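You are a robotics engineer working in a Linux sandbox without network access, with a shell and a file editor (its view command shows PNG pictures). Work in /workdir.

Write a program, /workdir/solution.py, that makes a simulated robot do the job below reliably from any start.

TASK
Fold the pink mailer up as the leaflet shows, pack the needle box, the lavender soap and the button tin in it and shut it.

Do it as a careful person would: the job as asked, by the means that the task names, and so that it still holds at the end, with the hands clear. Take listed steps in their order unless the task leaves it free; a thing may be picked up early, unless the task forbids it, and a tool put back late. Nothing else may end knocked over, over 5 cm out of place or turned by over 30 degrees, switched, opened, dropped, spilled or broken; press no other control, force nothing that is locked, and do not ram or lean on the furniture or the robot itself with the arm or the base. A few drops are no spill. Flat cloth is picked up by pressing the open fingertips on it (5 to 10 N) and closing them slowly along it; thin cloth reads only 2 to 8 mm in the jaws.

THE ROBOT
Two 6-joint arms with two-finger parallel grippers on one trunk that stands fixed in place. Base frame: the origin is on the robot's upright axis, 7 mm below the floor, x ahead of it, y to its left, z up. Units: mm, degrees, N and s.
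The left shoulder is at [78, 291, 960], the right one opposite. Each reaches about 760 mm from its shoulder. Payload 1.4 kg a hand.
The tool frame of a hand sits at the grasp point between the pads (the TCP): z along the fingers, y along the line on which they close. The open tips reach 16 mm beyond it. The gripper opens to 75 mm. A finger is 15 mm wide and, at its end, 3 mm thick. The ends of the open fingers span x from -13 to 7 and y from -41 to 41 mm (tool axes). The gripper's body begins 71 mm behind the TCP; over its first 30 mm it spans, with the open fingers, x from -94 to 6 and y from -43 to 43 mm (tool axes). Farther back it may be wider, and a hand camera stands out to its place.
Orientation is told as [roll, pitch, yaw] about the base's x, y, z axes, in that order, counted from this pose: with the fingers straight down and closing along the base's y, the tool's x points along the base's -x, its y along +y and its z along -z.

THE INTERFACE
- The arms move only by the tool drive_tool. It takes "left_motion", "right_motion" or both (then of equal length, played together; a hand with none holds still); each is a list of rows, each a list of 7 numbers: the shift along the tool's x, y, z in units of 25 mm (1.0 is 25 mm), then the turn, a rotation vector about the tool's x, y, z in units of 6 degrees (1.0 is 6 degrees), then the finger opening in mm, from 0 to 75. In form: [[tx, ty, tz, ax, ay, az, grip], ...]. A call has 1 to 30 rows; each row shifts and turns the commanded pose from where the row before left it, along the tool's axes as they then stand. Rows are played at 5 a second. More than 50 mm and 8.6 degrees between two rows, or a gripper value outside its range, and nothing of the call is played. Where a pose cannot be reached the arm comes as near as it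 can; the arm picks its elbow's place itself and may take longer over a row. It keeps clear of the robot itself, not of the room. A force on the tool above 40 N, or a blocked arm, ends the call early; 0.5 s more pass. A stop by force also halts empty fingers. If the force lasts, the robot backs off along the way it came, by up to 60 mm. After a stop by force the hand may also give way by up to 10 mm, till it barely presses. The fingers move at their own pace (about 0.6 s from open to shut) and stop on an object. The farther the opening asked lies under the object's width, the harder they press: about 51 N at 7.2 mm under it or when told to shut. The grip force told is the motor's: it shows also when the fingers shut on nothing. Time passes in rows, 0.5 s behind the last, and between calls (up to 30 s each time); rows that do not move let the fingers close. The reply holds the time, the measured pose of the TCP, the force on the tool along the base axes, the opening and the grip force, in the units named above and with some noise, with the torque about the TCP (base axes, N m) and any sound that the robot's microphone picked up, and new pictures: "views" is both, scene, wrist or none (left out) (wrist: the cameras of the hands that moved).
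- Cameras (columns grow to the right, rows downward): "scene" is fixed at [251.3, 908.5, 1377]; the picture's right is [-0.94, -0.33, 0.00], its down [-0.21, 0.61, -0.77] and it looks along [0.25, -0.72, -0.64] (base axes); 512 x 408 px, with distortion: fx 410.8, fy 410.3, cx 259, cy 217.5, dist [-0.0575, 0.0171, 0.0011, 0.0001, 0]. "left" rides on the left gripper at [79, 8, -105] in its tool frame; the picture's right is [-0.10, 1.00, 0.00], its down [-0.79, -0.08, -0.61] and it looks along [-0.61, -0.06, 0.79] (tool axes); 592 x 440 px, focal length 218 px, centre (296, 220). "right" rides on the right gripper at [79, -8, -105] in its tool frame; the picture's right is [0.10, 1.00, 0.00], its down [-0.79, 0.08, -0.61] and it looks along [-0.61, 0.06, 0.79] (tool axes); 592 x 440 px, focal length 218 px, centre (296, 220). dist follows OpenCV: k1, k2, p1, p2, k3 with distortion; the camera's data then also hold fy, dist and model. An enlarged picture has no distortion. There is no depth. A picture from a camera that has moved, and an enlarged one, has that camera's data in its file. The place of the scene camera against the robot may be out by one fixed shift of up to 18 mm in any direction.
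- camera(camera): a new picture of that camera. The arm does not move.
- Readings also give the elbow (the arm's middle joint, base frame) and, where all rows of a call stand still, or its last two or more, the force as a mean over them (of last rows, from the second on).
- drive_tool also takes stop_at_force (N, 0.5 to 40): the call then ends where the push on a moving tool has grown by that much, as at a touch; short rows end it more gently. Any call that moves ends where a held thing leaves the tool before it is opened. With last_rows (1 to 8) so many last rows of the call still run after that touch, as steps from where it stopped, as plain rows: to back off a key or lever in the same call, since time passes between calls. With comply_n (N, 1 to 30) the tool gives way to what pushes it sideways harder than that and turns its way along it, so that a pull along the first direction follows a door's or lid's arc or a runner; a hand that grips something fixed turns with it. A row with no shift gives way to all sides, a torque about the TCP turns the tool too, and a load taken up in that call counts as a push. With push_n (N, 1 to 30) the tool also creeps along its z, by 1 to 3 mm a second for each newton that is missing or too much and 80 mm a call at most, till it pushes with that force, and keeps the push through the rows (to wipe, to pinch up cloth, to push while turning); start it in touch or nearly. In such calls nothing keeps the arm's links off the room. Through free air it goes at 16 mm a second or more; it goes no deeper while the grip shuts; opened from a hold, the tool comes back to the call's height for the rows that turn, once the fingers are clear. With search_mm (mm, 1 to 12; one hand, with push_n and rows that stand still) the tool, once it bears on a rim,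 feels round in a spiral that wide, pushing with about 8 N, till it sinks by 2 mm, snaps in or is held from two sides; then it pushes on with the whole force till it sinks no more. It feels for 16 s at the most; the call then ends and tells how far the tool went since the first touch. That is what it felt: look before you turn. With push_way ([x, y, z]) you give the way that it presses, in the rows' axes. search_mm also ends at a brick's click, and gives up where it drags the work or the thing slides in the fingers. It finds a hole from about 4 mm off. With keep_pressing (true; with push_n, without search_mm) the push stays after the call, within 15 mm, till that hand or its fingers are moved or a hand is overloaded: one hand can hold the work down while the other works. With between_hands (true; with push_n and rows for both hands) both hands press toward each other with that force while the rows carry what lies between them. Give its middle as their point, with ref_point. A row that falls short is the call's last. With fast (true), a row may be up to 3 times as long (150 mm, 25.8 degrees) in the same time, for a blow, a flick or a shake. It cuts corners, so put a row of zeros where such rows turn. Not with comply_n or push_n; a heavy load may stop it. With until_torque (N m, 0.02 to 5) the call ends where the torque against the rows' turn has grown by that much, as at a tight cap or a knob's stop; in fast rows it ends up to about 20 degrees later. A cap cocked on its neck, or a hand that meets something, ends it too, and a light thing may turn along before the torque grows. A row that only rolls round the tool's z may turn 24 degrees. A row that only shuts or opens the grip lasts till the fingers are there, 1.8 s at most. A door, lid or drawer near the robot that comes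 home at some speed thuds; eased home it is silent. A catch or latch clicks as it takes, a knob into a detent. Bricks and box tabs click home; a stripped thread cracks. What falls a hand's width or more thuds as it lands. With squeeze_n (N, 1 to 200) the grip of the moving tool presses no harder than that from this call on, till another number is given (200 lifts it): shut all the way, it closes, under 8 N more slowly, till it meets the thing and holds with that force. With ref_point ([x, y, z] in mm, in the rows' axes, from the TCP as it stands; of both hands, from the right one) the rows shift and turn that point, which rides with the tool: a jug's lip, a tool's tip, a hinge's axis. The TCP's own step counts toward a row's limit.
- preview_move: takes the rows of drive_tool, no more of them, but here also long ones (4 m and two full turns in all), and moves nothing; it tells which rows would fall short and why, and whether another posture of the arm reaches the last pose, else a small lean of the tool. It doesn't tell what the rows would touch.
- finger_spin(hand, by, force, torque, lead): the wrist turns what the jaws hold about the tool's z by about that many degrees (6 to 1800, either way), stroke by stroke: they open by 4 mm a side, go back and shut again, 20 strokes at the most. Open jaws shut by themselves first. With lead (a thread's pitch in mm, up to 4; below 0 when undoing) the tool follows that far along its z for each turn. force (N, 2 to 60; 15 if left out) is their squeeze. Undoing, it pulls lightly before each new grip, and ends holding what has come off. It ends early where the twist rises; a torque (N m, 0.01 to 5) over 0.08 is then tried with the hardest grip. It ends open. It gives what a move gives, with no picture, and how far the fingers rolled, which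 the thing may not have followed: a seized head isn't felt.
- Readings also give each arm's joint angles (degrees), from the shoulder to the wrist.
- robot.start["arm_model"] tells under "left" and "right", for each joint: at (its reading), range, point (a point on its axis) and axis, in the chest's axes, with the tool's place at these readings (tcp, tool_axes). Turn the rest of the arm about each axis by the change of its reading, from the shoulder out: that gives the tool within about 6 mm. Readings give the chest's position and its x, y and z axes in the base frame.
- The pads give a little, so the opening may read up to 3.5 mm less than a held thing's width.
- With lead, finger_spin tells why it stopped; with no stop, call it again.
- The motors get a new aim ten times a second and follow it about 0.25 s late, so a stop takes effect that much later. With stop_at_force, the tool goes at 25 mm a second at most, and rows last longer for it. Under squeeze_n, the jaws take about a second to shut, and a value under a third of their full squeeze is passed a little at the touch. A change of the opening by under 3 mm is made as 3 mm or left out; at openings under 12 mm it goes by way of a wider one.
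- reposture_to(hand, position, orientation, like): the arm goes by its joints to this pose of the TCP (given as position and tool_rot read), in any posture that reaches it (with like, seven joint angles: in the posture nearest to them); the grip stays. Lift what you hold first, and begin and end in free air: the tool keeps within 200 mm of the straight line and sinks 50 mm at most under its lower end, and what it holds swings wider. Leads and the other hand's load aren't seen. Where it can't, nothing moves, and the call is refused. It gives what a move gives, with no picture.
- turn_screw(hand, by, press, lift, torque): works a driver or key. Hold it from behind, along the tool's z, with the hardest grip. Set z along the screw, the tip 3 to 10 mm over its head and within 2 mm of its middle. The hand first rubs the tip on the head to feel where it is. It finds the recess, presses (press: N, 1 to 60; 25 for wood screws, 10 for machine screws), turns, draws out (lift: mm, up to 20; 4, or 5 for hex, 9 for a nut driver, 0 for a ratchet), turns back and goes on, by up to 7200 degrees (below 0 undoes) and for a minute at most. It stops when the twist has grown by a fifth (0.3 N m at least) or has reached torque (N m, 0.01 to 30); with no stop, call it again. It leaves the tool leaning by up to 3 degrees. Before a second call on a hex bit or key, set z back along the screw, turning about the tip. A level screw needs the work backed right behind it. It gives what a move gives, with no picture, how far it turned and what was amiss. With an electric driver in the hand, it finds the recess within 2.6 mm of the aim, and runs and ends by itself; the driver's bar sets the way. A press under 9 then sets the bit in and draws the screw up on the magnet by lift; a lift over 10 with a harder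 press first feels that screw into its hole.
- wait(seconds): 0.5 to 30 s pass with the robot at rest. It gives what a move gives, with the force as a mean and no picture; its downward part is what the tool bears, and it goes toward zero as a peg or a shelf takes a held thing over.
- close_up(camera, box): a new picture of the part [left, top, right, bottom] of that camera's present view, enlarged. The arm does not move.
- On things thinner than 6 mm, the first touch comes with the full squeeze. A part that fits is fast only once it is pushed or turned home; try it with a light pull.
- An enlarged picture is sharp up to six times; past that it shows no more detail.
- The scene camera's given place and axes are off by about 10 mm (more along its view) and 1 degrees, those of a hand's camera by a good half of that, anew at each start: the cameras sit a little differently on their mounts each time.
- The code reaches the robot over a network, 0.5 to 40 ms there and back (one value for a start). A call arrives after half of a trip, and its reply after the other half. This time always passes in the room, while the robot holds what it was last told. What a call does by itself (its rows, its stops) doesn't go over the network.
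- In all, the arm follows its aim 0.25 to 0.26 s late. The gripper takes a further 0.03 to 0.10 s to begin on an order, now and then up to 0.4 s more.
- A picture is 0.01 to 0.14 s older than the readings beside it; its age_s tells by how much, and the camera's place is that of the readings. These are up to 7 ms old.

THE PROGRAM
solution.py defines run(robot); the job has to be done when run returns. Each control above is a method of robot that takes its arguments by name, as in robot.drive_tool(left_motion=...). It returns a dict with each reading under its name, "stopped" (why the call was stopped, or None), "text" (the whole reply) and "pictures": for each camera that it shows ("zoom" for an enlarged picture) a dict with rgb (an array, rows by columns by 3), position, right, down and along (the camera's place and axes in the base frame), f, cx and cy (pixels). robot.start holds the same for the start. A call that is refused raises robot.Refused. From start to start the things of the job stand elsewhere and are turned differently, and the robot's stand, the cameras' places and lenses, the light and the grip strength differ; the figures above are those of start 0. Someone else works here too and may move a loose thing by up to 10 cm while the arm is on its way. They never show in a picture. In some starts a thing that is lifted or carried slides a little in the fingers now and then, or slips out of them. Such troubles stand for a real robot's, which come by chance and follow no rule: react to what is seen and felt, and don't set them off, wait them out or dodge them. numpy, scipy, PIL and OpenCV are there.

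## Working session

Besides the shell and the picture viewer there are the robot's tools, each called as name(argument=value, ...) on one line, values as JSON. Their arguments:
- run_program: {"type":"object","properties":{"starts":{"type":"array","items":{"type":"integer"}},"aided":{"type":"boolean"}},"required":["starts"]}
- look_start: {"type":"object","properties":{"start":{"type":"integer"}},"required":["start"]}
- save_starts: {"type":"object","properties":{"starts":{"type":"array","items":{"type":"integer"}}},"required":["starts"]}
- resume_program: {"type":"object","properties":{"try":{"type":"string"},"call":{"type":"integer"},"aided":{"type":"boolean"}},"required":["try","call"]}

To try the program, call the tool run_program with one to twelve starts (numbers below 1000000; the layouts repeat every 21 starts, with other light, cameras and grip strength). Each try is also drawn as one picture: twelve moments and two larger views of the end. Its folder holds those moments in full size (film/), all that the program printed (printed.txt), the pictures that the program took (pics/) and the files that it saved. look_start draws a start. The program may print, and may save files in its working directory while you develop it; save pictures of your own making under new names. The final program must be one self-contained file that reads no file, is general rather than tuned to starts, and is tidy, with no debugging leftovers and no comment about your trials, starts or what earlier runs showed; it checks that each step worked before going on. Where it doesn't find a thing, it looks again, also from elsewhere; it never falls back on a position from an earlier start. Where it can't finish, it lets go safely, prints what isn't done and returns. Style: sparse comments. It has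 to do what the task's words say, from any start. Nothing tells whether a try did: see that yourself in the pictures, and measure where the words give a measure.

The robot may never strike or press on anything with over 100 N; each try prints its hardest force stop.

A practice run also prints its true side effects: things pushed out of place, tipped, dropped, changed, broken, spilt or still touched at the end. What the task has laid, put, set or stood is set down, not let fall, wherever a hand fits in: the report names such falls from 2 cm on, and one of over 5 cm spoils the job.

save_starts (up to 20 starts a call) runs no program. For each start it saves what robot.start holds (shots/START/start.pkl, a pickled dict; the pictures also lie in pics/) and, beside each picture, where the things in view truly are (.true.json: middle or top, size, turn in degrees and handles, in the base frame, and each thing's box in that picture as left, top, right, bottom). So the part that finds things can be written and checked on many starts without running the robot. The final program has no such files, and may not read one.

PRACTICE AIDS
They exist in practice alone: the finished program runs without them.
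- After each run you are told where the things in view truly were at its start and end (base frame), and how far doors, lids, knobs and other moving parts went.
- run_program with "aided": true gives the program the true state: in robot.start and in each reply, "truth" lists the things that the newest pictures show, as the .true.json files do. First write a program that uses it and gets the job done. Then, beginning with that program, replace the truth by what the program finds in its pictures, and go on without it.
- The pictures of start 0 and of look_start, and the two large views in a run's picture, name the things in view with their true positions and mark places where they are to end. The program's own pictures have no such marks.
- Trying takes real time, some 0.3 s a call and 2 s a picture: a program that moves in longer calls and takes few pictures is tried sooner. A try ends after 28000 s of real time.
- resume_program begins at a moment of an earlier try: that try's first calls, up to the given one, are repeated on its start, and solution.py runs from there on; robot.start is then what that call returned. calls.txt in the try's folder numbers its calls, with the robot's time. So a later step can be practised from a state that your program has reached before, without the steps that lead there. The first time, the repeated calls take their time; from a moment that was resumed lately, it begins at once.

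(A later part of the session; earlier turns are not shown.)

```bash
cd /workdir; mkdir -p bak/118 && cp src/* bak/118/; ./lg.sh 118 28 | cut -c1-420; ./lg.sh 118 35 fold_back | cut -c1-520;  ./lg.sh 118 36 'pack needle' | cut -c1-260
```

```text
--- runs/118_start28
 calibrate 0.62 0.89|bias [-9.8 7.7 -1.8] 1.1 [346.2 206.7 743.2] y-67.9 things [0.9 -1.2 -1.8] -1 [-4.9 -5.4 2.2] 2 [-2.4 -3.7 3.8] -37|B [380 200 -30] 17 1|S [326 170 -50] 27 l|== 43 [334, 160] y-53 |plan 20 l calibrate 0.63 0.90|bias [-10.4 7.5 -0.4] 1.0 [323.6 167.5 744.6] y-52.0 things [2.9 -0.8 -3 ] 1 [-2.3 -3.1 0.7] 3 [-0.3 -2.5 -0.3] -37
>> start_lid plan 19 l == 108 
>> start_front plan 2 l == 128 [335, 158] y-54 front=14
>> fold_front B [380 200 -30] 6 1|S [359 195 -34] 16 r|TROUBLE the r hand does not reach [499 39 744]|== 137 [363, 183] y-40 lid=16
>> fold_front plan 8 r ## STOP 142 stopped in row 1 (right hand): the force on the tool passed its limit at 42 N (the readings are from after the stop)|TROUBLE stopped in row 1 (right hand): the force on the tool passed its limit at 42 N (the readings are from after the stop)|== 151 
>> fold_front B None 2 29|plan 8 r ## STOP 155 stopped in row 1 (right hand): the force on the tool passed its limit at 49 N (the readings are from after the stop)|TROUBLE stopped in row 1 (right hand): the force on the tool passed its limit at 49 N (the readings are from after the stop)|== 164 
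>> fold_front B None 2 29|plan 8 r ## STOP 169 stopped in row 1 (right hand): the force on the tool passed its limit at 42 N (the readings are from after the stop)|TROUBLE stopped in row 1 (right hand): the force on the tool passed its limit at 42 N (the readings are from after the stop)|== 178 |Stopped: fold_front keeps failing Not done: folding the mailer up, packing the needle box, packing the lavender soap, packi
--- runs/118_start35
>> fold_back B [395 260 -120] 14 1|S [365 350 -65] 1 l|== 201 [388, 343] y-66 front=79|S [380 335 -105] 1 l|== 211 [396, 326] y-106 |S [395 260 -120] 1 l|== 220 [415, 255] y-121 front=78 lid=49|plan 12 r == 239 back=73 lid=-29 be-=-8 be+=-8 ~ be-=-14(-8)
>> fold_ear front 1 B None 30 29|plan 36 l == 260 [435, 232, 787] y-123 t44 front=83 back=68 fe+=82 be+=-4 w+=2 q0.10 ~ xy[51 -33] yaw-19.2 front=70(83) back=18(68) fe+=16(82) be+=57(-4) w+=19(2)|WRONG|== 265 be-=-4 q0.07 ~ xy[21 9] yaw-6.8 front=89(83) back=89(68) fe-=90(-11) be-=90(-4) o-=90(0) fe+=13(82) be+=9(-4) o+=10(-0)|WRONG|== 270 q0.09 ~ xy[141 -80] yaw130.5 front=15(83) back=49(68) fe-=56(-11) o-=9(0) fe+=126(82) be+=18(-4)|WRONG|TROUBLE the mailer is not to be seen|== 275 q0.09 ~ xy[150 -86] yaw130.6 fr
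--- runs/118_start36
>> pack needle box plan 4 r TROUBLE the needle box is not where it was|== 531 
>> pack needle box plan 4 r off [6 1 -3] 0 held [7 -2 -8] above [9 0 -5] slip [-2 0 -4] drift [2 4 0] put [-51 2 9] 2 0 == 565 [391, 108] y-91 
>> pack lavender soap plan 11 r off [8 -2 -3] 0 held [7 -2 -12] above [9 3 -9] slip [0 -3 -0] drift [1 3 0] put [56 1 10] 0 0 == 597 
>> pack button tin B None 14 29|plan 20 r off [0 3 -1] 60 held [2 4 -6] above [1 4 -3] slip [-1 0 -2] drift [-1 0 0] put [1 6 10] 10 0 == 632 [384, 109] y-91 
>> fold_tuck plan 11 r == 653 [385, 109] y-91 lid=-23 tuck=57 t-=95
>> start_wing 1 B [425 65 -105] 10 1|S [425 65 -105] 5 l|== 665 [425, 62] y-105 i-=86|plan 14 r TROUBLE row 1 (row 1: the arm can't take that pose from this posture; short by 0.0 mm and 3.0 degrees)|== 687 [408, 70] y-98 lid=-26 t-=93 w+=50
>> fold_wing 1 plan 13 r |== 711 
>> start_wing -1 B [425 5 -70] 12 1|S [425 5 -70] 1 l|== 723 [423, 2] y-70 |plan 13 l == 743 [422, 4] y-69 w-=50
>> fold_wing -1 plan 27 l |== 764 
>> raise_lid plan 33 l plan 10 l == 780 lid=2 t+=93 i+=86
>> tuck_in plan 34 l |== 815 [417, 6] y-68 |plan 1 l |== 828 
>> press_lid plan 1 l == 838 
>> press_lid plan 1 l == 849 
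>> press_lid plan 1 l == 861 lid=91 tuck=88 ~ lid=85(91)
>> press_lid B None -5 29|plan 1 l == 872 ~ lid=85(91)|Stopped: press_lid keeps failing Not done: shutting the mailer|DONE|
```

```bash
cd /workdir && for s in 21 23 25 26 29 34 38 39 40; do ./lg.sh 118 $s | awk '{k=$2" "$3" "$4; sub(/ (plan|B|==|TROUBLE).*/,"",k); if (/^---/||/TROUBLE|WRONG/||(k in seen)) print; seen[k]=1}' | sed 's/off .* put/put/; s/## STOP [0-9]* stopped in row [0-9]* (. hand): the held thing l the tool//; s/## STOP.*TROUBLE/TROUBLE/' | cut -c1-330; done
```

```text
--- runs/118_start21
>> fold_ear back 1 B [380 125 -45] 13 15|S [380 125 -45] 1 l|== 251 [384, 123] y-45 front=83|plan 14 r TROUBLE stopped in row 8 (left hand): the force on the tool passed its limit at 44 N (the readings are from after the stop)|== 263 back=70
>> fold_ear back 1 B None 8 29|plan 14 r == 285 [384, 122] y-45 back=73 be+=82
>> pack needle box plan 4 r put [-56 6 10] 2 0 TROUBLE the needle box is not seen in the mailer|== 529 [399, 79] y-84 
>> pack needle box == 539 
--- runs/118_start23
>> pack lavender soap B [395 -25 -90] 4 1|S [395 -25 -90] 1 l|== 626 [395, -24] y-90 lid=-20|plan 5 l put [53 3 10] -4 0 TROUBLE the lavender soap is not seen in the mailer|== 658 [400, -27] y-90 lid=-25
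>> pack lavender soap == 668 
--- runs/118_start25
>> fold_ear back 1 B [440 5 -70] 8 2|S [470 35 -70] 1 l|== 248 [472, 34] y-71 front=80 lid=-34|plan 13 r == 269 be+=80
>> start_side 1 B None 9 29|plan 15 r == 341 i+=33
--- runs/118_start26
>> fold_ear back 1 B None 26 29|plan 32 r TROUBLE stopped in row 7 (left hand): the force on the tool passed its limit at 40 N (the readings are from after the stop)|== 227 [418, 84] y-111 be+=9
>> fold_ear back 1 B None 25 29|plan 31 r == 246 be+=53
>> fold_ear back 1 B None 20 29|plan 26 l == 267 [416, 85] y-111 be+=82
>> pack needle box plan 4 r put [-55 4 9] 2 0 TROUBLE the needle box is not seen in the mailer|== 530 [404, 138] y-84 
>> pack needle box == 540 
>> fold_wing -1 B [365 110 -85] 15 23|S [365 110 -85] 27 l|778 slid l -133,-112,46 e -0,2,-1 F 4,3,-2 w2.5 [378, 107] y-85 lid=-17 w-=51|== 785 [377, 108] y-85 |plan 14 l |== 808 
>> tuck_in plan 28 l |== 893 [339, 161] y-53 lid=16 tuck=75 i+=86
>> tuck_in plan 28 l |== 927 [338, 161] y-53 lid=32
>> tuck_in plan 27 l |== 960 ~ w+=85(90)|B None -6 29|plan 0 l |== 973 ~ w+=85(90)
>> press_lid plan 0 l == 993 ~ w+=85(90)
>> press_lid plan 0 l == 1004 ~ w+=85(90)
>> press_lid B None -6 29|plan 0 l == 1016 lid=91 tuck=88 ~ w+=82(90)|The mailer is folded, packed and shut.|DONE|
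--- runs/118_start29
--- runs/118_start34
>> pack needle box plan 4 r put [-56 4 10] 4 0 TROUBLE the needle box is not seen in the mailer|== 501 [387, 32] y-85 ~ xy[4 -4]
>> pack needle box == 511 
--- runs/118_start38
>> fold_ear front 1 plan 14 r == 246 fe+=81
>> fold_ear back 1 B [410 95 -45] 11 27|S [410 185 -70] 1 l|== 277 [413, 175] y-71 front=83|S [410 110 -45] 1 l|== 287 [412, 102] y-46 front=80 back=70|plan 14 r == 307 front=74 back=73 be+=80
>> pack needle box plan 3 r TROUBLE the needle box is not where it was|== 527 
>> pack needle box plan 4 r put [-54 3 10] 3 0 TROUBLE the needle box is not seen in the mailer|== 564 [400, 161] y-78 
>> pack needle box == 574 
>> pack button tin B None 14 29|plan 20 r off [3 7 1] 15 TROUBLE the button tin is not in the fingers|== 642 
>> pack button tin B None 14 29|plan 20 r put [-3 2 10] 39 0 == 673 
--- runs/118_start39
>> fold_ear back 1 B None 20 29|plan 26 l == 300 [372, 250] y-90 be+=80
>> start_side 1 plan 10 r == 369 t+=4 i+=30
>> pack needle box plan 4 r put [-54 6 10] 5 0 TROUBLE the needle box is not seen in the mailer|== 558 [400, 177] y-82 
>> pack needle box == 568 
--- runs/118_start40
>> fold_ear back 1 B [410 50 -60] 10 5|S [425 110 -60] 1 l|== 302 [423, 119] y-59 front=85|S [410 50 -60] 1 l|== 312 [406, 59] y-59 front=82 back=68|plan 11 r == 335 [405, 58] y-59 back=73 be+=81
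>> pack button tin B None 12 29|plan 18 r off [-11 -2 -1] 45 held [45 13 35] TROUBLE the button tin is not in the fingers|== 632 
>> pack button tin B None 11 29|plan 17 r put [0 0 10] -52 0 == 666 
```

```bash
cd /workdir && sed -n '137,146p' runs/118_start28/calls.txt | tr '\n' ';'; echo; sed -n '251,258p' runs/118_start21/calls.txt | tr '\n' ';'; grep -h "STOP.*limit" runs/118_start2[16]/log.txt | sed 's/.*## //' | cut -c1-60;  sed -n '209,221p' runs/118_start26/calls.txt | tr '\n' ';'; ls runs/118_start26/2*.state; cat > /tmp/t9.py <<'E'
exec(open('/workdir/exp/feas.py').read())
H=fake_job(sys.argv[1]);b=Hands.begin
def begin(H,plan):
    for arm,path in((H.rig.other(plan.arm),plan.hold or []),(plan.arm,plan.path)):
        g=0
        for p in path: g=p.get('grip',g);m=p['shape'];print(arm.side[0],m.local(p['at']).round(),'z',p['axes'][:,2]@m.axes,'x',p['axes'][:,0]@m.axes,p['q'].round(),*worst(H,arm,dict(p,grip=g)))
    return b(H,plan)
Hands.begin=begin
d=Fake.drive_tool
def drive(s,**k):
    r=d(s,**k);a=H.rig.left if 'left_motion' in k else H.rig.right;print(callno(H)+1,a.side[0],len(k[a.side+'_motion']),end='; ');return r
Fake.drive_tool=drive
t=next(H.to_do());t[0](*t[1:]);print()
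E
cp /tmp/t9.py exp/replay.py; OMP_NUM_THREADS=1 python3 exp/replay.py 118_start28/137 2>&1 | tail -24 | cut -c1-250
```

```text
137 386.4 s close_up;138 402.0 s drive_tool;139 412.0 s drive_tool;140 413.8 s drive_tool;141 414.5 s drive_tool;142 415.5 s drive_tool;143 418.1 s drive_tool;144 420.6 s drive_tool;145 421.4 s reposture_to;146 425.9 s drive_tool;
251 692.9 s close_up;252 700.5 s drive_tool;253 709.4 s drive_tool;254 713.2 s drive_tool;255 715.8 s drive_tool;256 718.5 s drive_tool;257 719.3 s reposture_to;258 723.6 s drive_tool;STOP 254 stopped in row 8 (left hand): the force on the tool
STOP 218 stopped in row 7 (left hand): the force on the tool
209 545.3 s drive_tool;210 549.0 s drive_tool;211 549.0 s camera;212 549.1 s camera;213 549.1 s close_up;214 564.7 s drive_tool;215 572.1 s drive_tool;216 572.9 s drive_tool;217 574.0 s drive_tool;218 576.4 s drive_tool;219 579.0 s drive_tool;220 581.5 s drive_tool;221 582.3 s reposture_to;runs/118_start26/213.state
runs/118_start26/227.state
runs/118_start26/246.state
runs/118_start26/267.state
runs/118_start26/288.state
plan 8 right l [-0. 26.  1.] z [ 0.2 -0.  -1. ] x [-0.5 -0.9 -0.1] [-10.  29. 123.  19.  -5. -31.]
r [  28. -137.   -0.] z [-0.4  0.5 -0.8] x [ 0.9  0.3 -0.2] [ 55.  34. 134. -23.  20. -95.]
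r [  28. -118.    8.] z [-0.4  0.5 -0.8] x [ 0.9  0.3 -0.2] [ 55.  34. 129. -18.  20. -95.]
r [  28. -111.   27.] z [-0.4  0.5 -0.8] x [ 0.9  0.3 -0.2] [ 55.  31. 127. -13.  20. -95.]
r [  28. -102.   40.] z [-0.5  0.6 -0.6] x [ 0.9  0.4 -0.3] [ 52.  32. 132. -28.  26. -93.]
r [ 28. -86.  52.] z [-0.5  0.6 -0.6] x [ 0.9  0.4 -0.3] [ 52.  31. 128. -24.  26. -93.]
r [ 28. -70.  58.] z [-0.5  0.6 -0.6] x [ 0.9  0.4 -0.3] [ 52.  32. 124. -20.  26. -93.]
r [ 28. -52.  60.] z [-0.5  0.6 -0.6] x [ 0.9  0.4 -0.3] [ 52.  34. 119. -18.  26. -93.]
r [ 28. -35.  56.] z [-0.5  0.6 -0.6] x [ 0.9  0.4 -0.3] [ 52.  38. 114. -16.  26. -93.]
r [ 28. -22.  46.] z [-0.5  0.6 -0.6] x [ 0.9  0.4 -0.3] [ 52.  41. 110. -16.  26. -93.]
r [ 28. -10.  34.] z [-0.5  0.6 -0.6] x [ 0.9  0.4 -0.3] [ 52.  45. 107. -16.  26. -93.]
r [28. -3. 21.] z [-0.5  0.6 -0.6] x [ 0.9  0.4 -0.3] [ 52.  48. 104. -17.  26. -93.]
138 l 25; 139 r 30; 140 r 6; 141 r 3; 142 r 3; 143 r 2; 144 r 2; 145 r 2; 146 r 2; 147 r 2; 148 r 2; 149 r 2; 150 r 2; 151 r 14; 152 r 5; 153 l 5; 154 r 30; 155 r 6; 156 l 17; 
```

```bash
cd /workdir && ls && wc -l src/*.py && cat build.sh && cat mk.sh && cat lg.sh
```

```text
__pycache__
bak
build.sh
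exp
lg.sh
maps
mk.sh
mont.py
pics
runs
shots
solution.py
src
start0
topv.py
v
wk.sh
   145 src/10_base.py
   172 src/20_arm.py
   222 src/30_model.py
   331 src/40_vision.py
   123 src/42_table.py
   234 src/45_plan.py
    81 src/50_survey.py
   236 src/55_strokes.py
   280 src/60_work.py
   459 src/70_job.py
  2283 total
#!/bin/bash
cd /workdir; cat src/*.py exp/dbg.py > /tmp/l.py
if [ -z "$1" ]; then cat src/*.py | grep -v '# DEBUG$' > solution.py; else cat /tmp/l.py "$@" > solution.py; fi
python3 exp/chk.py
#!/bin/bash
# mk.sh STATE 'python statements' : builds a resume experiment with notes on
cd /workdir; cat > exp/cur.py <<EOT
@logged
def run(robot):
    H=resume(robot,'$1');Hands.quiet=${3:-0}
    $2
EOT
./build.sh exp/cur.py
#!/bin/bash
# compact log: lg.sh RUN [start] [from-pattern]
for d in runs/$1_start${2:-*}; do echo "--- $d"; grep -v "^   seen\|== state\|^[0-9]* [.g]\|heard: click" $d/log.txt | sed 's/[0-9]* [.g][a-z0-9.]* [lr] -\?[0-9]*,.*//' | tr '\n' '|' | sed 's/|>>/\n>>/g; s/  */ /g; s/\. / /g; s/\.\]/]/g; s/\[ /[/g; s/best pose/B/g; s/shift/S/g; s/ left/ l/g; s/ right/ r/g; s/; the commanded pose is now the measured one//g; s/, 7[345][0-9]\]/]/g; s/| /|/g' | sed -n "/${3:-.}/,\$p"; echo; done
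```

```bash
cd /workdir && cat src/70_job.py
```

```text
# ---------------------------------------------------------------- the job

FLOOR_SPOTS = [(0, 0), (45, 0), (-45, 0), (0, -35), (70, -35), (-70, -35)]
SQUARE = vec(400, 20, -85)  # a pose in which most steps are in easy reach


def crosswise(mailer):
    """A pose in which the lid is in easy reach, too."""
    return vec(390, 80, -30) if cos(mailer.yaw) > -0.2 else vec(390, 80, -150)


def angles(start, end, step=18):
    return np.linspace(start, end, int(abs(end - start) / step) + 2)


def lid_edges():
    return [(('wing', s), (s * 100, 229.4), (s * 0.34, 0.94)) for s in (-1, 1)]


def far_pins(mailer, side):
    return pins(mailer, [(-side * u, -5) for u in (50, 65, 25)], 18)


def side_folds(side, values):
    return dict(zip(side_panels(side), values))


class Job(Hands):
    def pry(self, arm, path):
        """Feel for the table beside a flat panel, then lift the panel by its edge."""
        self.rig.move(arm, path[1], dict(push=-9 * Z, rows=4))
        path = [dict(point, at=point['at'] + (arm.tip - arm.aim[0] + 1) * Z) for point in path]
        inward = unit(path[2]['push'] * [1, 1, 0])
        self.rig.move(arm, dict(path[1], push=-2.5 * Z, rows=2), dict(at=path[1]['at'] + 8 * inward, step=3),
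                      dict(push=path[2]['push'] + inward - 3.5 * Z, rows=3))
        self.rig.move(arm, *path[2:-1], dict(rows=5))
        self.note(arm, '.top')  # DEBUG
        self.rig.move(arm, path[-1])

    def shove(self, arm, path, release):
        """Fold a crease as far as a stroke goes, dwell there and ease back by some of its points."""
        self.guide(arm, path[1:] + [dict(path[-1], rows=14)])
        self.rig.move(arm, *[dict(point, push=0 * Z, step=20) for point in path[::-1][:release + 1]])

    def bring_near(self):
        """Push the flat blank to where both hands reach it."""
        for _ in range(3):
            if self.attempt(self.arrange, lid_prying, crosswise(self.mailer), EASY - 6):
                break
        for arm in self.rig.arms:
            self.park(arm)

    def start_lid(self):
        self.pry(*self.prepare(lid_prying, crosswise(self.mailer)))
        self.look({'lid': 16})

    def start_front(self):
        def recipe(mailer):
            shapes = [mailer] + [mailer.tipped(angle).folded({'back': 8}) for angle in angles(0, 55)]
            return ([shoving(shapes, edge, 1, step=20, reach=34) for edge in lid_edges()],
                    pins(mailer, [(u, -108) for u in (30, -30, 70, -70)]))

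        self.shove(*self.prepare(recipe, crosswise(self.mailer), 16), 9)
        self.look({'front': 18})

    def fold_front(self):
        def recipe(mailer):
            shapes = [mailer.folded({'front': angle}) for angle in angles(mailer['front'], 161)]
            return ([shoving(shapes[:-3], ('front', (u, -129.3), (0, -1)), 4) + poking(shapes[-4:], 'front', (u, -114), 4)[2:]
                     for u in (-28, 28)], pins(mailer, [(u, 26) for u in (0, 30, -30)], 27))

        self.shove(*self.prepare(recipe, crosswise(self.mailer), 24), 4)
        self.look({'front': 84})

    def stand_lid(self):
        """Take the lid by its tuck flap and bend it up, so that it stays high enough to be taken by a wing."""
        def recipe(mailer):
            back, lid = mailer['back'], mailer['lid']
            folds = [*np.linspace((lid, max(48 - back - lid, 0)), (117 - back, -15), 6), (117 - back, -15), (64 - back, 0)]
            shapes = [mailer.folded({'lid': lid, 'tuck': tuck}) for lid, tuck in folds]
            return ([leading(shapes, ('tuck', (s * 55, 284), (s * 0.3, 1)), steady=100, ease=45, first=mailer) for s in (-1, 1)],
                    pins(mailer, FLOOR_SPOTS, 24))

        arm, path = self.prepare(recipe, crosswise(self.mailer), 20)
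        self.guide(arm, path[1:], squeeze_n=30)
        self.look({'lid': 50 - self.mailer['back'] / 2, 'tuck': 0})

    def fold_back(self):
        """Take the lid by a wing and press the back wall right down with it, which also bends the lid aside."""
        def recipe(mailer):
            backs = [*np.linspace(mailer['back'], 151, 7), 151, 125, 95]
            slants = np.interp(range(10), [0, 1, 6, 9], [mailer['back'] + mailer['lid'], 76, 66, 58])
            shapes = [mailer.folded(dict(back=back, lid=slant - back, front=62)) for back, slant in zip(backs, slants)]
            strokes = [leading(shapes, (('wing', s), (s * 108, 203), (s * 0.6, 0.8))) for s in (-1, 1)]
            for points in strokes:
                for point, shape, force in zip(points[2:], shapes, (0, 3, 4, 5, 6, 7, 8, 8, 0, 0)):
                    point['push'] = force * shape.on('back', 0, 0)[1][:, 2]
                points[9]['rows'] = 14
            return strokes, pins(shapes[0], [(u, -28) for u in (0, 45, -45)], 27)

        arm, path = self.prepare(recipe, vec(400, 60, -112))
        self.guide(arm, path[1:10], squeeze_n=40)
        self.rig.move(arm, *path[10:])
        self.look({'back': 72, 'lid': -35})

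    def fold_ear(self, wall, side):
        """Fold an ear in, or half of the way where one hand does not reach all of it."""
        def stroke(mailer, end, toll):
            first, *onward = angles(max(mailer[ear] + 5, 26), end, 25)
            folds = [(first, mailer[wall]), *[(angle, 86) for angle in (*onward, end)], (0.82 * end, 88), (0.63 * end, 93)]
            shapes = [mailer.folded(dict(zip((ear, wall), fold))) for fold in folds]
            points = leading(shapes, (ear, (side * 130, v * 100), (side * 0.6, v)), 32, 36, steady=6, ease=50, first=mailer)
            points[-5].update(rows=12, toll=toll)
            return points

        def recipe(mailer):
            spots = [(-side * u, w) for u, w in ((40, 0), (65, 0), (15, 0), (70, 30), (70, -30), (130, 0), (-150, 0))]
            return [stroke(mailer, 146, 0), stroke(mailer, 98, 14)][:1 + (mailer[ear] < 25)], pins(mailer, spots, 20)

        ear, v = (wall + ' ear', side), 1 if wall == 'back' else -1
        arm, path = self.prepare(recipe, SQUARE, 30)
        self.guide(arm, path[1:], squeeze_n=8)
        self.look({ear: 0.86 * path[-1]['shape'][ear], wall: 79 - 5 * v})

    def start_side(self, side):
        def recipe(mailer):
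            shapes = [mailer.folded(side_folds(side, (0, angle, 0))) for angle in (0, 2, 18, 36, 54, 72)]
            return ([prying(shapes, (('inner', side), (side * 251, 0), (side, 0)), 9)],
                    pins(mailer, [(side * u, -15) for u in (0, 50, -50)], 26))

        self.pry(*self.prepare(recipe, SQUARE, 22))
        self.look({('inner', side): 27})

    def raise_side(self, side):
        """Take a side by its inner wall and bend first that crease and then the outer wall's."""
        def recipe(mailer):
            outer, top, inner = (mailer[crease] for crease in side_panels(side)[:3])
            folds = [*np.linspace((outer, top, max(inner, 56 - outer - top)), (1, 10, 98), 4),
                     *np.linspace((29, 8, 73), (84, 3, 24), 3), (52, 5, 58)]
            points = leading([mailer.folded(side_folds(side, values)) for values in folds],
                             (('inner', side), (side * 226, -18), (side, -0.4)), steady=100, ease=45, first=mailer)
            for point, (inward, down, rows) in zip(points[4:], ((0, 3, 1), (0, 6, 10), (0, 1, 1), (2, 0, 1), (6, 0, 12), (0, 0, 3))):
                point.update(push=mailer.way(-side * inward, 0, -down), rows=rows)
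            outside = ridge_pins(mailer, [-side]) if mailer.rolled(-side) else pins(mailer, [(-side * 130, 0)], 24)
            return [points], pins(mailer, [(-side * u, -5) for u in (65, 40)], 24) + outside

        arm, path = self.prepare(recipe, SQUARE, 24)
        self.guide(arm, path[1:], squeeze_n=40)
        self.look(side_folds(side, (46, 4, 54)))

    def open_side(self, side):
        """Unroll a side that has not caught, so that it clears the ears again."""
        arm, path = self.prepare(lambda mailer: ([unrolling(mailer, side)], far_pins(mailer, side)), SQUARE)
        self.guide(arm, path[1:])
        self.look(side_folds(side, (34, 22, 50)))

    def roll_side(self, side):
        def recipe(mailer):
            points = [straddling(mailer.folded(side_folds(side, values)), side, *more) for values, *more in (
                ((62, 10, 66), 18, 12, 43, 28, 1), ((76, 10, 72), 21, 2, 44, 32, 2), ((88, 10, 80), 21, 0, 45, 36, 3),
                ((89, 12, 96), 21, 0, 45, 38, 1), ((90, 12, 116), 24, 0, 46, 38, 4), ((90, 13, 121), 36, 0, 56, 38, 4),
                ((90, 15, 123), 50, 0, 68, 38, 3))]
            first = dict(points[0], at=points[0]['at'] + mailer.way(75 * side, 0, -8), shape=mailer, push=0 * Z, touch=[])
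            holds = far_pins(mailer, side) if second else [dict(clasp(mailer, 'front', -side), then=clasp(mailer, 'back', -side))]
            return [[first, *points, palming(mailer.folded(side_folds(side, (90, 60, 120))), side, 26)]], holds

        second = self.mailer.rolled(-side)
        arm, path = self.prepare(recipe, vec(410, 40, -88), 26)
        sprung, self.mailer = self.mailer.folded(side_folds(side, (52, 36, 74))), path[4]['shape']
        try:
            self.go_down(arm, *path[1:5])
            if not second:
                self.ease('front')
                self.change_clasp('back', -side)
            for point in path[5:-1]:
                self.go_down(arm, point)
            self.press_home(arm, path[-1], None if second else -side)
        finally:
            self.mailer = sprung
            self.rig.move(arm, dict(push=arm.push / 2, rows=2), dict(grip=min(arm.width + 16, 75), rows=4), dict(push=0 * Z, rows=3),
                          dict(at=vec(*arm.aim[0][:2], self.table.height + 100), spot=0 * Z, step=15))
        self.look(path[-1]['shape'].latched())

    def go_down(self, arm, *path, squeeze=7):
        self.rig.move(arm, *path, squeeze_n=squeeze)
        self.note(arm, '.down')  # DEBUG
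        aside, _, above = (arm.tip - arm.aim[0]) @ self.mailer.axes
        if abs(aside) > 22 or above > 16:
            raise Trouble('an inner wall does not go down')

    def change_clasp(self, wall, side):
        self.mailer = self.mailer.folded({'front': 87, 'back': 83 if wall == 'front' else self.mailer['back']})
        self.change_hold(clasp(self.mailer, wall, side))

    def ease(self, wall):
        """Turn the clasped wall back from its stop: there it would stand under the side's top."""
        v, (tip, _), (_, axes) = 1 if wall == 'back' else -1, self.holder.aim, self.holder.pose
        crease, back = self.mailer.at(0, v * HALF_DEPTH, 0), turn(self.mailer.way(-v * 5, 0))
        self.rig.move(self.holder, dict(push=-4 * Z, rows=2), dict(at=crease + back @ (tip - crease), axes=back @ axes, rows=3))
        self.note(self.holder, '.ease')  # DEBUG

    def bear_down(self, arm, palm, force):
        """Press with the palm till the motors feel about some force."""
        for _ in range(6):
            more = np.clip(force - np.linalg.norm(arm.felt), -12, 12)
            if abs(more) > 1.5:
                self.rig.move(arm, dict(palm, push=arm.push - 0.7 * more * Z, spot=PALM_EDGE, grip=arm.grip, rows=2))

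    def press_tabs(self, arm, palm, width):
        """Close the fingers just so far that a side's tabs stand over their slots, for a clamped side cannot sink; press it."""
        self.rig.move(arm, dict(at=palm['at'] + 14 * Z, push=0 * Z, rows=4))
        asked = width + 0.2
        for _ in range(6):
            self.rig.move(arm, dict(grip=palm['grip'], rows=3), dict(grip=asked, rows=4))
            self.note(arm, f'.a{asked:.1f}')  # DEBUG
            if abs(arm.width - width) < 0.31:
                break
            asked += np.clip(0.5 * (width - arm.width), -1, 1)
        self.bear_down(arm, palm, 32)
        self.note(arm, '.hard')  # DEBUG
        self.rig.move(arm, dict(grip=palm['grip'], rows=6))
        self.note(arm, '.open')  # DEBUG

    def press_home(self, arm, palm, open_side):
        """Press a side till it clicks; an open side's ears set the walls upright meanwhile."""
        home = self.rig.clicks + 2
        if open_side:
            self.ease('back')
        self.go_down(arm, dict(palm, push=-11 * Z, grip=arm.grip), dict(grip=palm['grip'], rows=7), squeeze=30)
        self.bear_down(arm, palm, 22)
        for wall, width in zip((None, None, None, 'front', None, 'back', None), (9.7, 9.4, 10, 9.7, 9.2, 9.7, 9.2)):
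            if open_side and wall:
                self.bear_down(arm, palm, 16)
                self.change_clasp(wall, open_side)
                self.ease(wall)
            with contextlib.suppress(Trouble):
                self.press_tabs(arm, palm, width)
            if self.rig.clicks >= home:
                return

    def find(self, thing):
        """Look for a thing where it was last, then in the mailer and farther afield."""
        around = [thing.middle + 140 * heading(angle) for angle in (125, -125, 0)]
        for place, slant in (thing.middle, 0.5), (self.mailer.centre, 0.3), *zip(around, (0.5, 0.9, 0.5)):
            if locate(thing, self.watch(place, slant)[:2], 150 + 1.5 * np.linalg.norm(place - thing.middle)):
                return
        raise Trouble(f'the {thing.name} is not to be seen')

    def take_aim(self, arm, thing, over, grasp, *onward):
        """Look at a thing from close above; returns the path set right for it, if that path still does."""
        thing.middle, yaw = grasp['at'] + 5 * Z, thing.yaw
        self.snap(arm, 'over')  # DEBUG
        if not locate(thing, [self.rig.view(arm)], 30):
            raise Trouble(f'the {thing.name} is not where it was')
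        print('  off', (thing.middle - grasp['at'] - 5 * Z).round(), round(thing.yaw - yaw), end=' ')  # DEBUG
        points = [dict(over, options=over['axes'][None], wish=lambda _: 0), dict(grasp, at=thing.middle + 18 * Z),
                  dict(grasp, at=thing.middle - 5 * Z, steady=200), *onward]
        return self.planner.stroke(arm, points)[1] if thing.round or abs(sin(thing.yaw - yaw)) < 0.15 else None

    def put_in(self, arm, thing, over, near, grasp, above, down):
        self.rig.move(arm, near, grasp)
        self.rig.settle(arm)
        self.rig.move(arm, dict(grip=0, rows=7), dict(over, grip=0), squeeze_n=20)
        self.snap(arm, 'held', thing)  # DEBUG
        self.carry(arm, thing, above)
        self.set_down(arm, thing, above, down, above['axes'] @ grasp['axes'].T)

    def carry(self, arm, thing, point):
        """Take a thing to a point; if there is no way, it is set down where it has got to."""
        for _ in range(4):
            thing.middle = vec(*arm.tip[:2], self.table.height + 12)
            if abs(arm.width + 1.5 - thing.size[1]) > 5:
                raise Trouble(f'the {thing.name} is not in the fingers')
            if np.linalg.norm(arm.aim[0] - point['at']) < 1:
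                return
            arm.load = thing.size[0] / 2 + 8
            with contextlib.suppress(Trouble):
                self.approach(arm, dict(point, grip=0))
            arm.load = 0
        self.rig.move(arm, dict(at=thing.middle - 8 * Z, step=5), stop_at_force=10)
        raise Trouble(f'there is no way for the {thing.name}')

    def set_down(self, arm, thing, above, down, turned):
        """Set a thing into its slot, as the hand's own camera sees both."""
        self.snap(arm, 'above', thing)  # DEBUG
        view, across = self.rig.view(arm), above['axes'][:, 1]
        thing.middle = due = arm.tip + 5 * turned[:, 2]
        locate(thing, [view], 30, turned)
        slip = np.cross(across, np.cross(thing.middle - due, across))
        drift = fitted([view], self.mailer, [1.5] * len(CREASES)).at(*thing.slot, 0) - self.mailer.at(*thing.slot, 0)
        print('slip', (slip @ self.mailer.axes).round(), 'drift', (drift @ self.mailer.axes).round(), end=' ')  # DEBUG
        down = dict(down, at=down['at'] + (np.clip(drift, -7, 7) - slip) * [1, 1, 0])
        self.rig.move(arm, dict(down, at=0.75 * down['at'] + 0.25 * above['at'], grip=0))
        self.rig.settle(arm)
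        self.rig.move(arm, dict(down, grip=0, step=6), dict(rows=2), dict(down, rows=4))
        self.rig.move(arm, dict(at=above['at'], step=14))
        self.snap(arm, 'after', thing)  # DEBUG
        thing.middle = self.mailer.at(*thing.slot, 10)
        if not outlines_of(thing, self.rig.view(arm), 30):
            raise Trouble(f'the {thing.name} is not seen in the mailer')

    def pack(self, thing):
        def recipe(mailer):
            foot, tilt = mailer.at(*thing.slot, CARD / 2), mailer.way(0, -thing.slot[0] / 3)
            return [carrying(mailer, thing, yaw, foot, mailer.yaw + flip + 90 * (not thing.round), tilt)
                    for yaw in (range(0, 180, 30) if thing.round else [thing.yaw]) for flip in (0, 180)], ()

        self.find(thing)
        for _ in range(2):
            if not self.mailer.contains(thing.middle):
                arm, path = self.prepare(recipe, [(400, -20, -90), (380, 250, -70)], 17)
                if path := self.take_aim(arm, thing, *path):
                    self.put_in(arm, thing, *path)
        thing.packed = self.mailer.contains(thing.middle)
        self.look()

    def fold_tuck(self):
        def recipe(mailer):
            shapes = [mailer.folded({'tuck': angle}) for angle in (*angles(mailer['tuck'], 115, 25), 115, 85)]
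            return ([leading(shapes, ('tuck', (s * 64, 286), (s, 0.5)), ease=40) for s in (-1, 1)],
                    ridge_pins(mailer) + wall_grips(mailer, (-1, 1)))

        arm, path = self.prepare(recipe, vec(430, 40, -105))
        self.guide(arm, path[1:], squeeze_n=50)
        self.look({'tuck': 58})

    def start_wing(self, side):
        def recipe(mailer):
            shapes = [mailer.folded({wing: angle}) for angle in (*angles(mailer[wing], 98, 25), 98, 70)]
            return [leading(shapes, (wing, (side * 134, 197), (side, 0.4)), 36, steady=100, ease=45)], wall_grips(mailer, [-side])

        wing = 'wing', side
        arm, path = self.prepare(recipe, vec(420, 20 + side * 40, -89 - side * 17))
        self.guide(arm, path[1:], squeeze_n=30)
        self.look({wing: 50})

    def fold_wing(self, side):
        arm, path = self.prepare(lambda mailer: ([forking(mailer, side)], wall_grips(mailer, [-side])),
                                 vec(420, 20 + side * 40, -89 - side * 17))
        self.guide(arm, path[1:], squeeze_n=30)
        self.look({('wing', side): 92})

    def raise_lid(self):
        def recipe(mailer):
            shapes = [mailer.folded({'lid': angle}) for angle in angles(mailer['lid'], 22, 14)]
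            return [shoving(shapes, ('lid', (s * 87, 222), (s, 0)), 2.5, reach=34) for s in (-1, 1)], ridge_pins(mailer)

        self.arrange(lambda mailer: lid_tucking(mailer.folded({'lid': 6})), SQUARE, 40)
        self.shove(*self.prepare(recipe, SQUARE, 45), 2)
        self.look({'lid': 6})

    def tuck_in(self):
        arm, path = self.prepare(lid_tucking, SQUARE, HARD)
        self.guide(arm, path[1:-2], squeeze_n=30)
        self.let_go()
        self.guide(arm, path[-2:])
        self.rig.move(arm, dict(push=0 * Z, rows=3), dict(at=arm.aim[0] - 70 * arm.aim[1][:, 2]))
        self.look({'lid': 88, 'tuck': 92})
        if self.mailer['lid'] >= 72:
            self.press_lid()

    def press_lid(self):
        def recipe(mailer):
            shapes = [mailer.folded({'lid': angle, 'tuck': 180 - angle}) for angle in angles(min(mailer['lid'], 85), 90)]
            return [[dict(point, wish=upright, steady=100) for point in poking(shapes, 'lid', (0, 220), 6)]], ()

        arm, path = self.prepare(recipe, SQUARE)
        self.guide(arm, path[1:] + [dict(push=-(11 + 4 * self.failures) * Z, rows=8)])
        self.rig.move(arm, dict(push=0 * Z, rows=3), path[0])
        self.look({'lid': 91, 'tuck': 89})

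    def to_do(self):
        """The steps that the mailer's present state calls for, the most urgent first."""
        mailer = self.mailer
        if not (mailer.rolled(1) or mailer.rolled(-1)):
            if mailer['back'] < 25 and mailer['back'] + mailer['lid'] < 9:
                yield self.start_lid,
            if mailer['front'] < 11:
                yield self.start_front,
            if mailer['front'] < (74 if mailer['back'] < 25 else 62):
                yield self.fold_front,
            if mailer['back'] < 54:
                yield self.stand_lid if mailer['back'] + mailer['lid'] < 38 else self.fold_back,
        for side, wall in itertools.product((1, -1), ('front', 'back')):
            if mailer[wall + ' ear', side] < 60:
                yield self.fold_ear, wall, side
        for side in 1, -1:
            if sum(mailer[crease] for crease in side_panels(side)[:3]) < 15:
                yield self.start_side, side
            if not mailer.rolled(side):
                if mailer['top', side] + mailer['inner', side] > 95:
                    yield self.open_side, side
                yield self.raise_side if min(mailer['outer', side] + 8, mailer['top', side] + mailer['inner', side]) < 40 else self.roll_side, side
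        for thing in self.table.things:
            if not thing.packed:
                yield self.pack, thing
        if mailer['tuck'] < 42:
            yield self.fold_tuck,
        for side in 1, -1:
            if mailer['wing', side] < 80:
                yield self.start_wing if mailer['wing', side] < 35 else self.fold_wing, side
        if mailer['lid'] < 88:
            yield self.raise_lid if mailer['lid'] < -8 else self.tuck_in if mailer['lid'] < 72 else self.press_lid,

    def undone(self):
        return (['folding the mailer up'] * (not (self.mailer.rolled(1) and self.mailer.rolled(-1)))
                + [f'packing the {thing.name}' for thing in self.table.things if not thing.packed] + ['shutting the mailer'])

    def work(self):
        attempts = collections.Counter()
        while task := next(self.to_do(), None):
            self.failures = attempts[task]
            self.planner.caution *= bool(self.failures)
            attempts[task] += 1
            if self.failures > 3:
                raise Trouble(f'{task[0].__name__} keeps failing')
            print('>>', task[0].__name__, *[getattr(x, 'name', x) for x in task[1:]], end=' ')  # DEBUG
            self.attempt(*task)


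def lid_prying(mailer):
    shapes = [mailer.folded({'lid': angle}) for angle in (0, 1, 16, 32, 48)]
    return [prying(shapes, ('tuck', (u, 307.5), (0, 1)), 8.5) for u in (-40, 40)], pins(mailer, FLOOR_SPOTS, 26)


def lid_tucking(mailer):
    lid, tuck = mailer['lid'], mailer['tuck']
    points = [tucking(mailer, max(lid, least), angle, force=force) for least, angle, force in (
        (11, 76, 2), (14, 92, 3), (18, 108, 3), (24, 120, 3), (36, 123, 3), (46, 125, 3), (55, 125, 3), (63, 122, 3))]
    return [[tucking(mailer, lid, tuck, 22), tucking(mailer, lid, tuck), *points,
             *[lowering(mailer, *values) for values in ((64, 14, 68), (78, 8, 75), (90, 8, 75))]]], ridge_pins(mailer)


def set_up(rig, count, blank=None):
    """Survey the place round the flat blank with some pictures from each hand; returns the job."""
    for _ in range(3):
        try:
            return Job(rig, *survey(rig, blank or discover(rig), things_to_pack(), count))
        except Trouble as trouble:
            blank, last = None, trouble
            print('TROUBLE', trouble)  # DEBUG
    raise last


def run(robot):
    rig, job = Rig(robot), None
    try:
        job = set_up(rig, 4)
        job.note_survey()  # DEBUG
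        job.bring_near()
        job = set_up(rig, 9, job.mailer)
        job.note_survey()  # DEBUG
        job.work()
        print('The mailer is folded, packed and shut.')
    except (Trouble, robot.Refused) as trouble:
        print(f'Stopped: {trouble}. Not done:', ', '.join(job.undone()) if job else 'the whole job')
    if job:
        job.finish()
```

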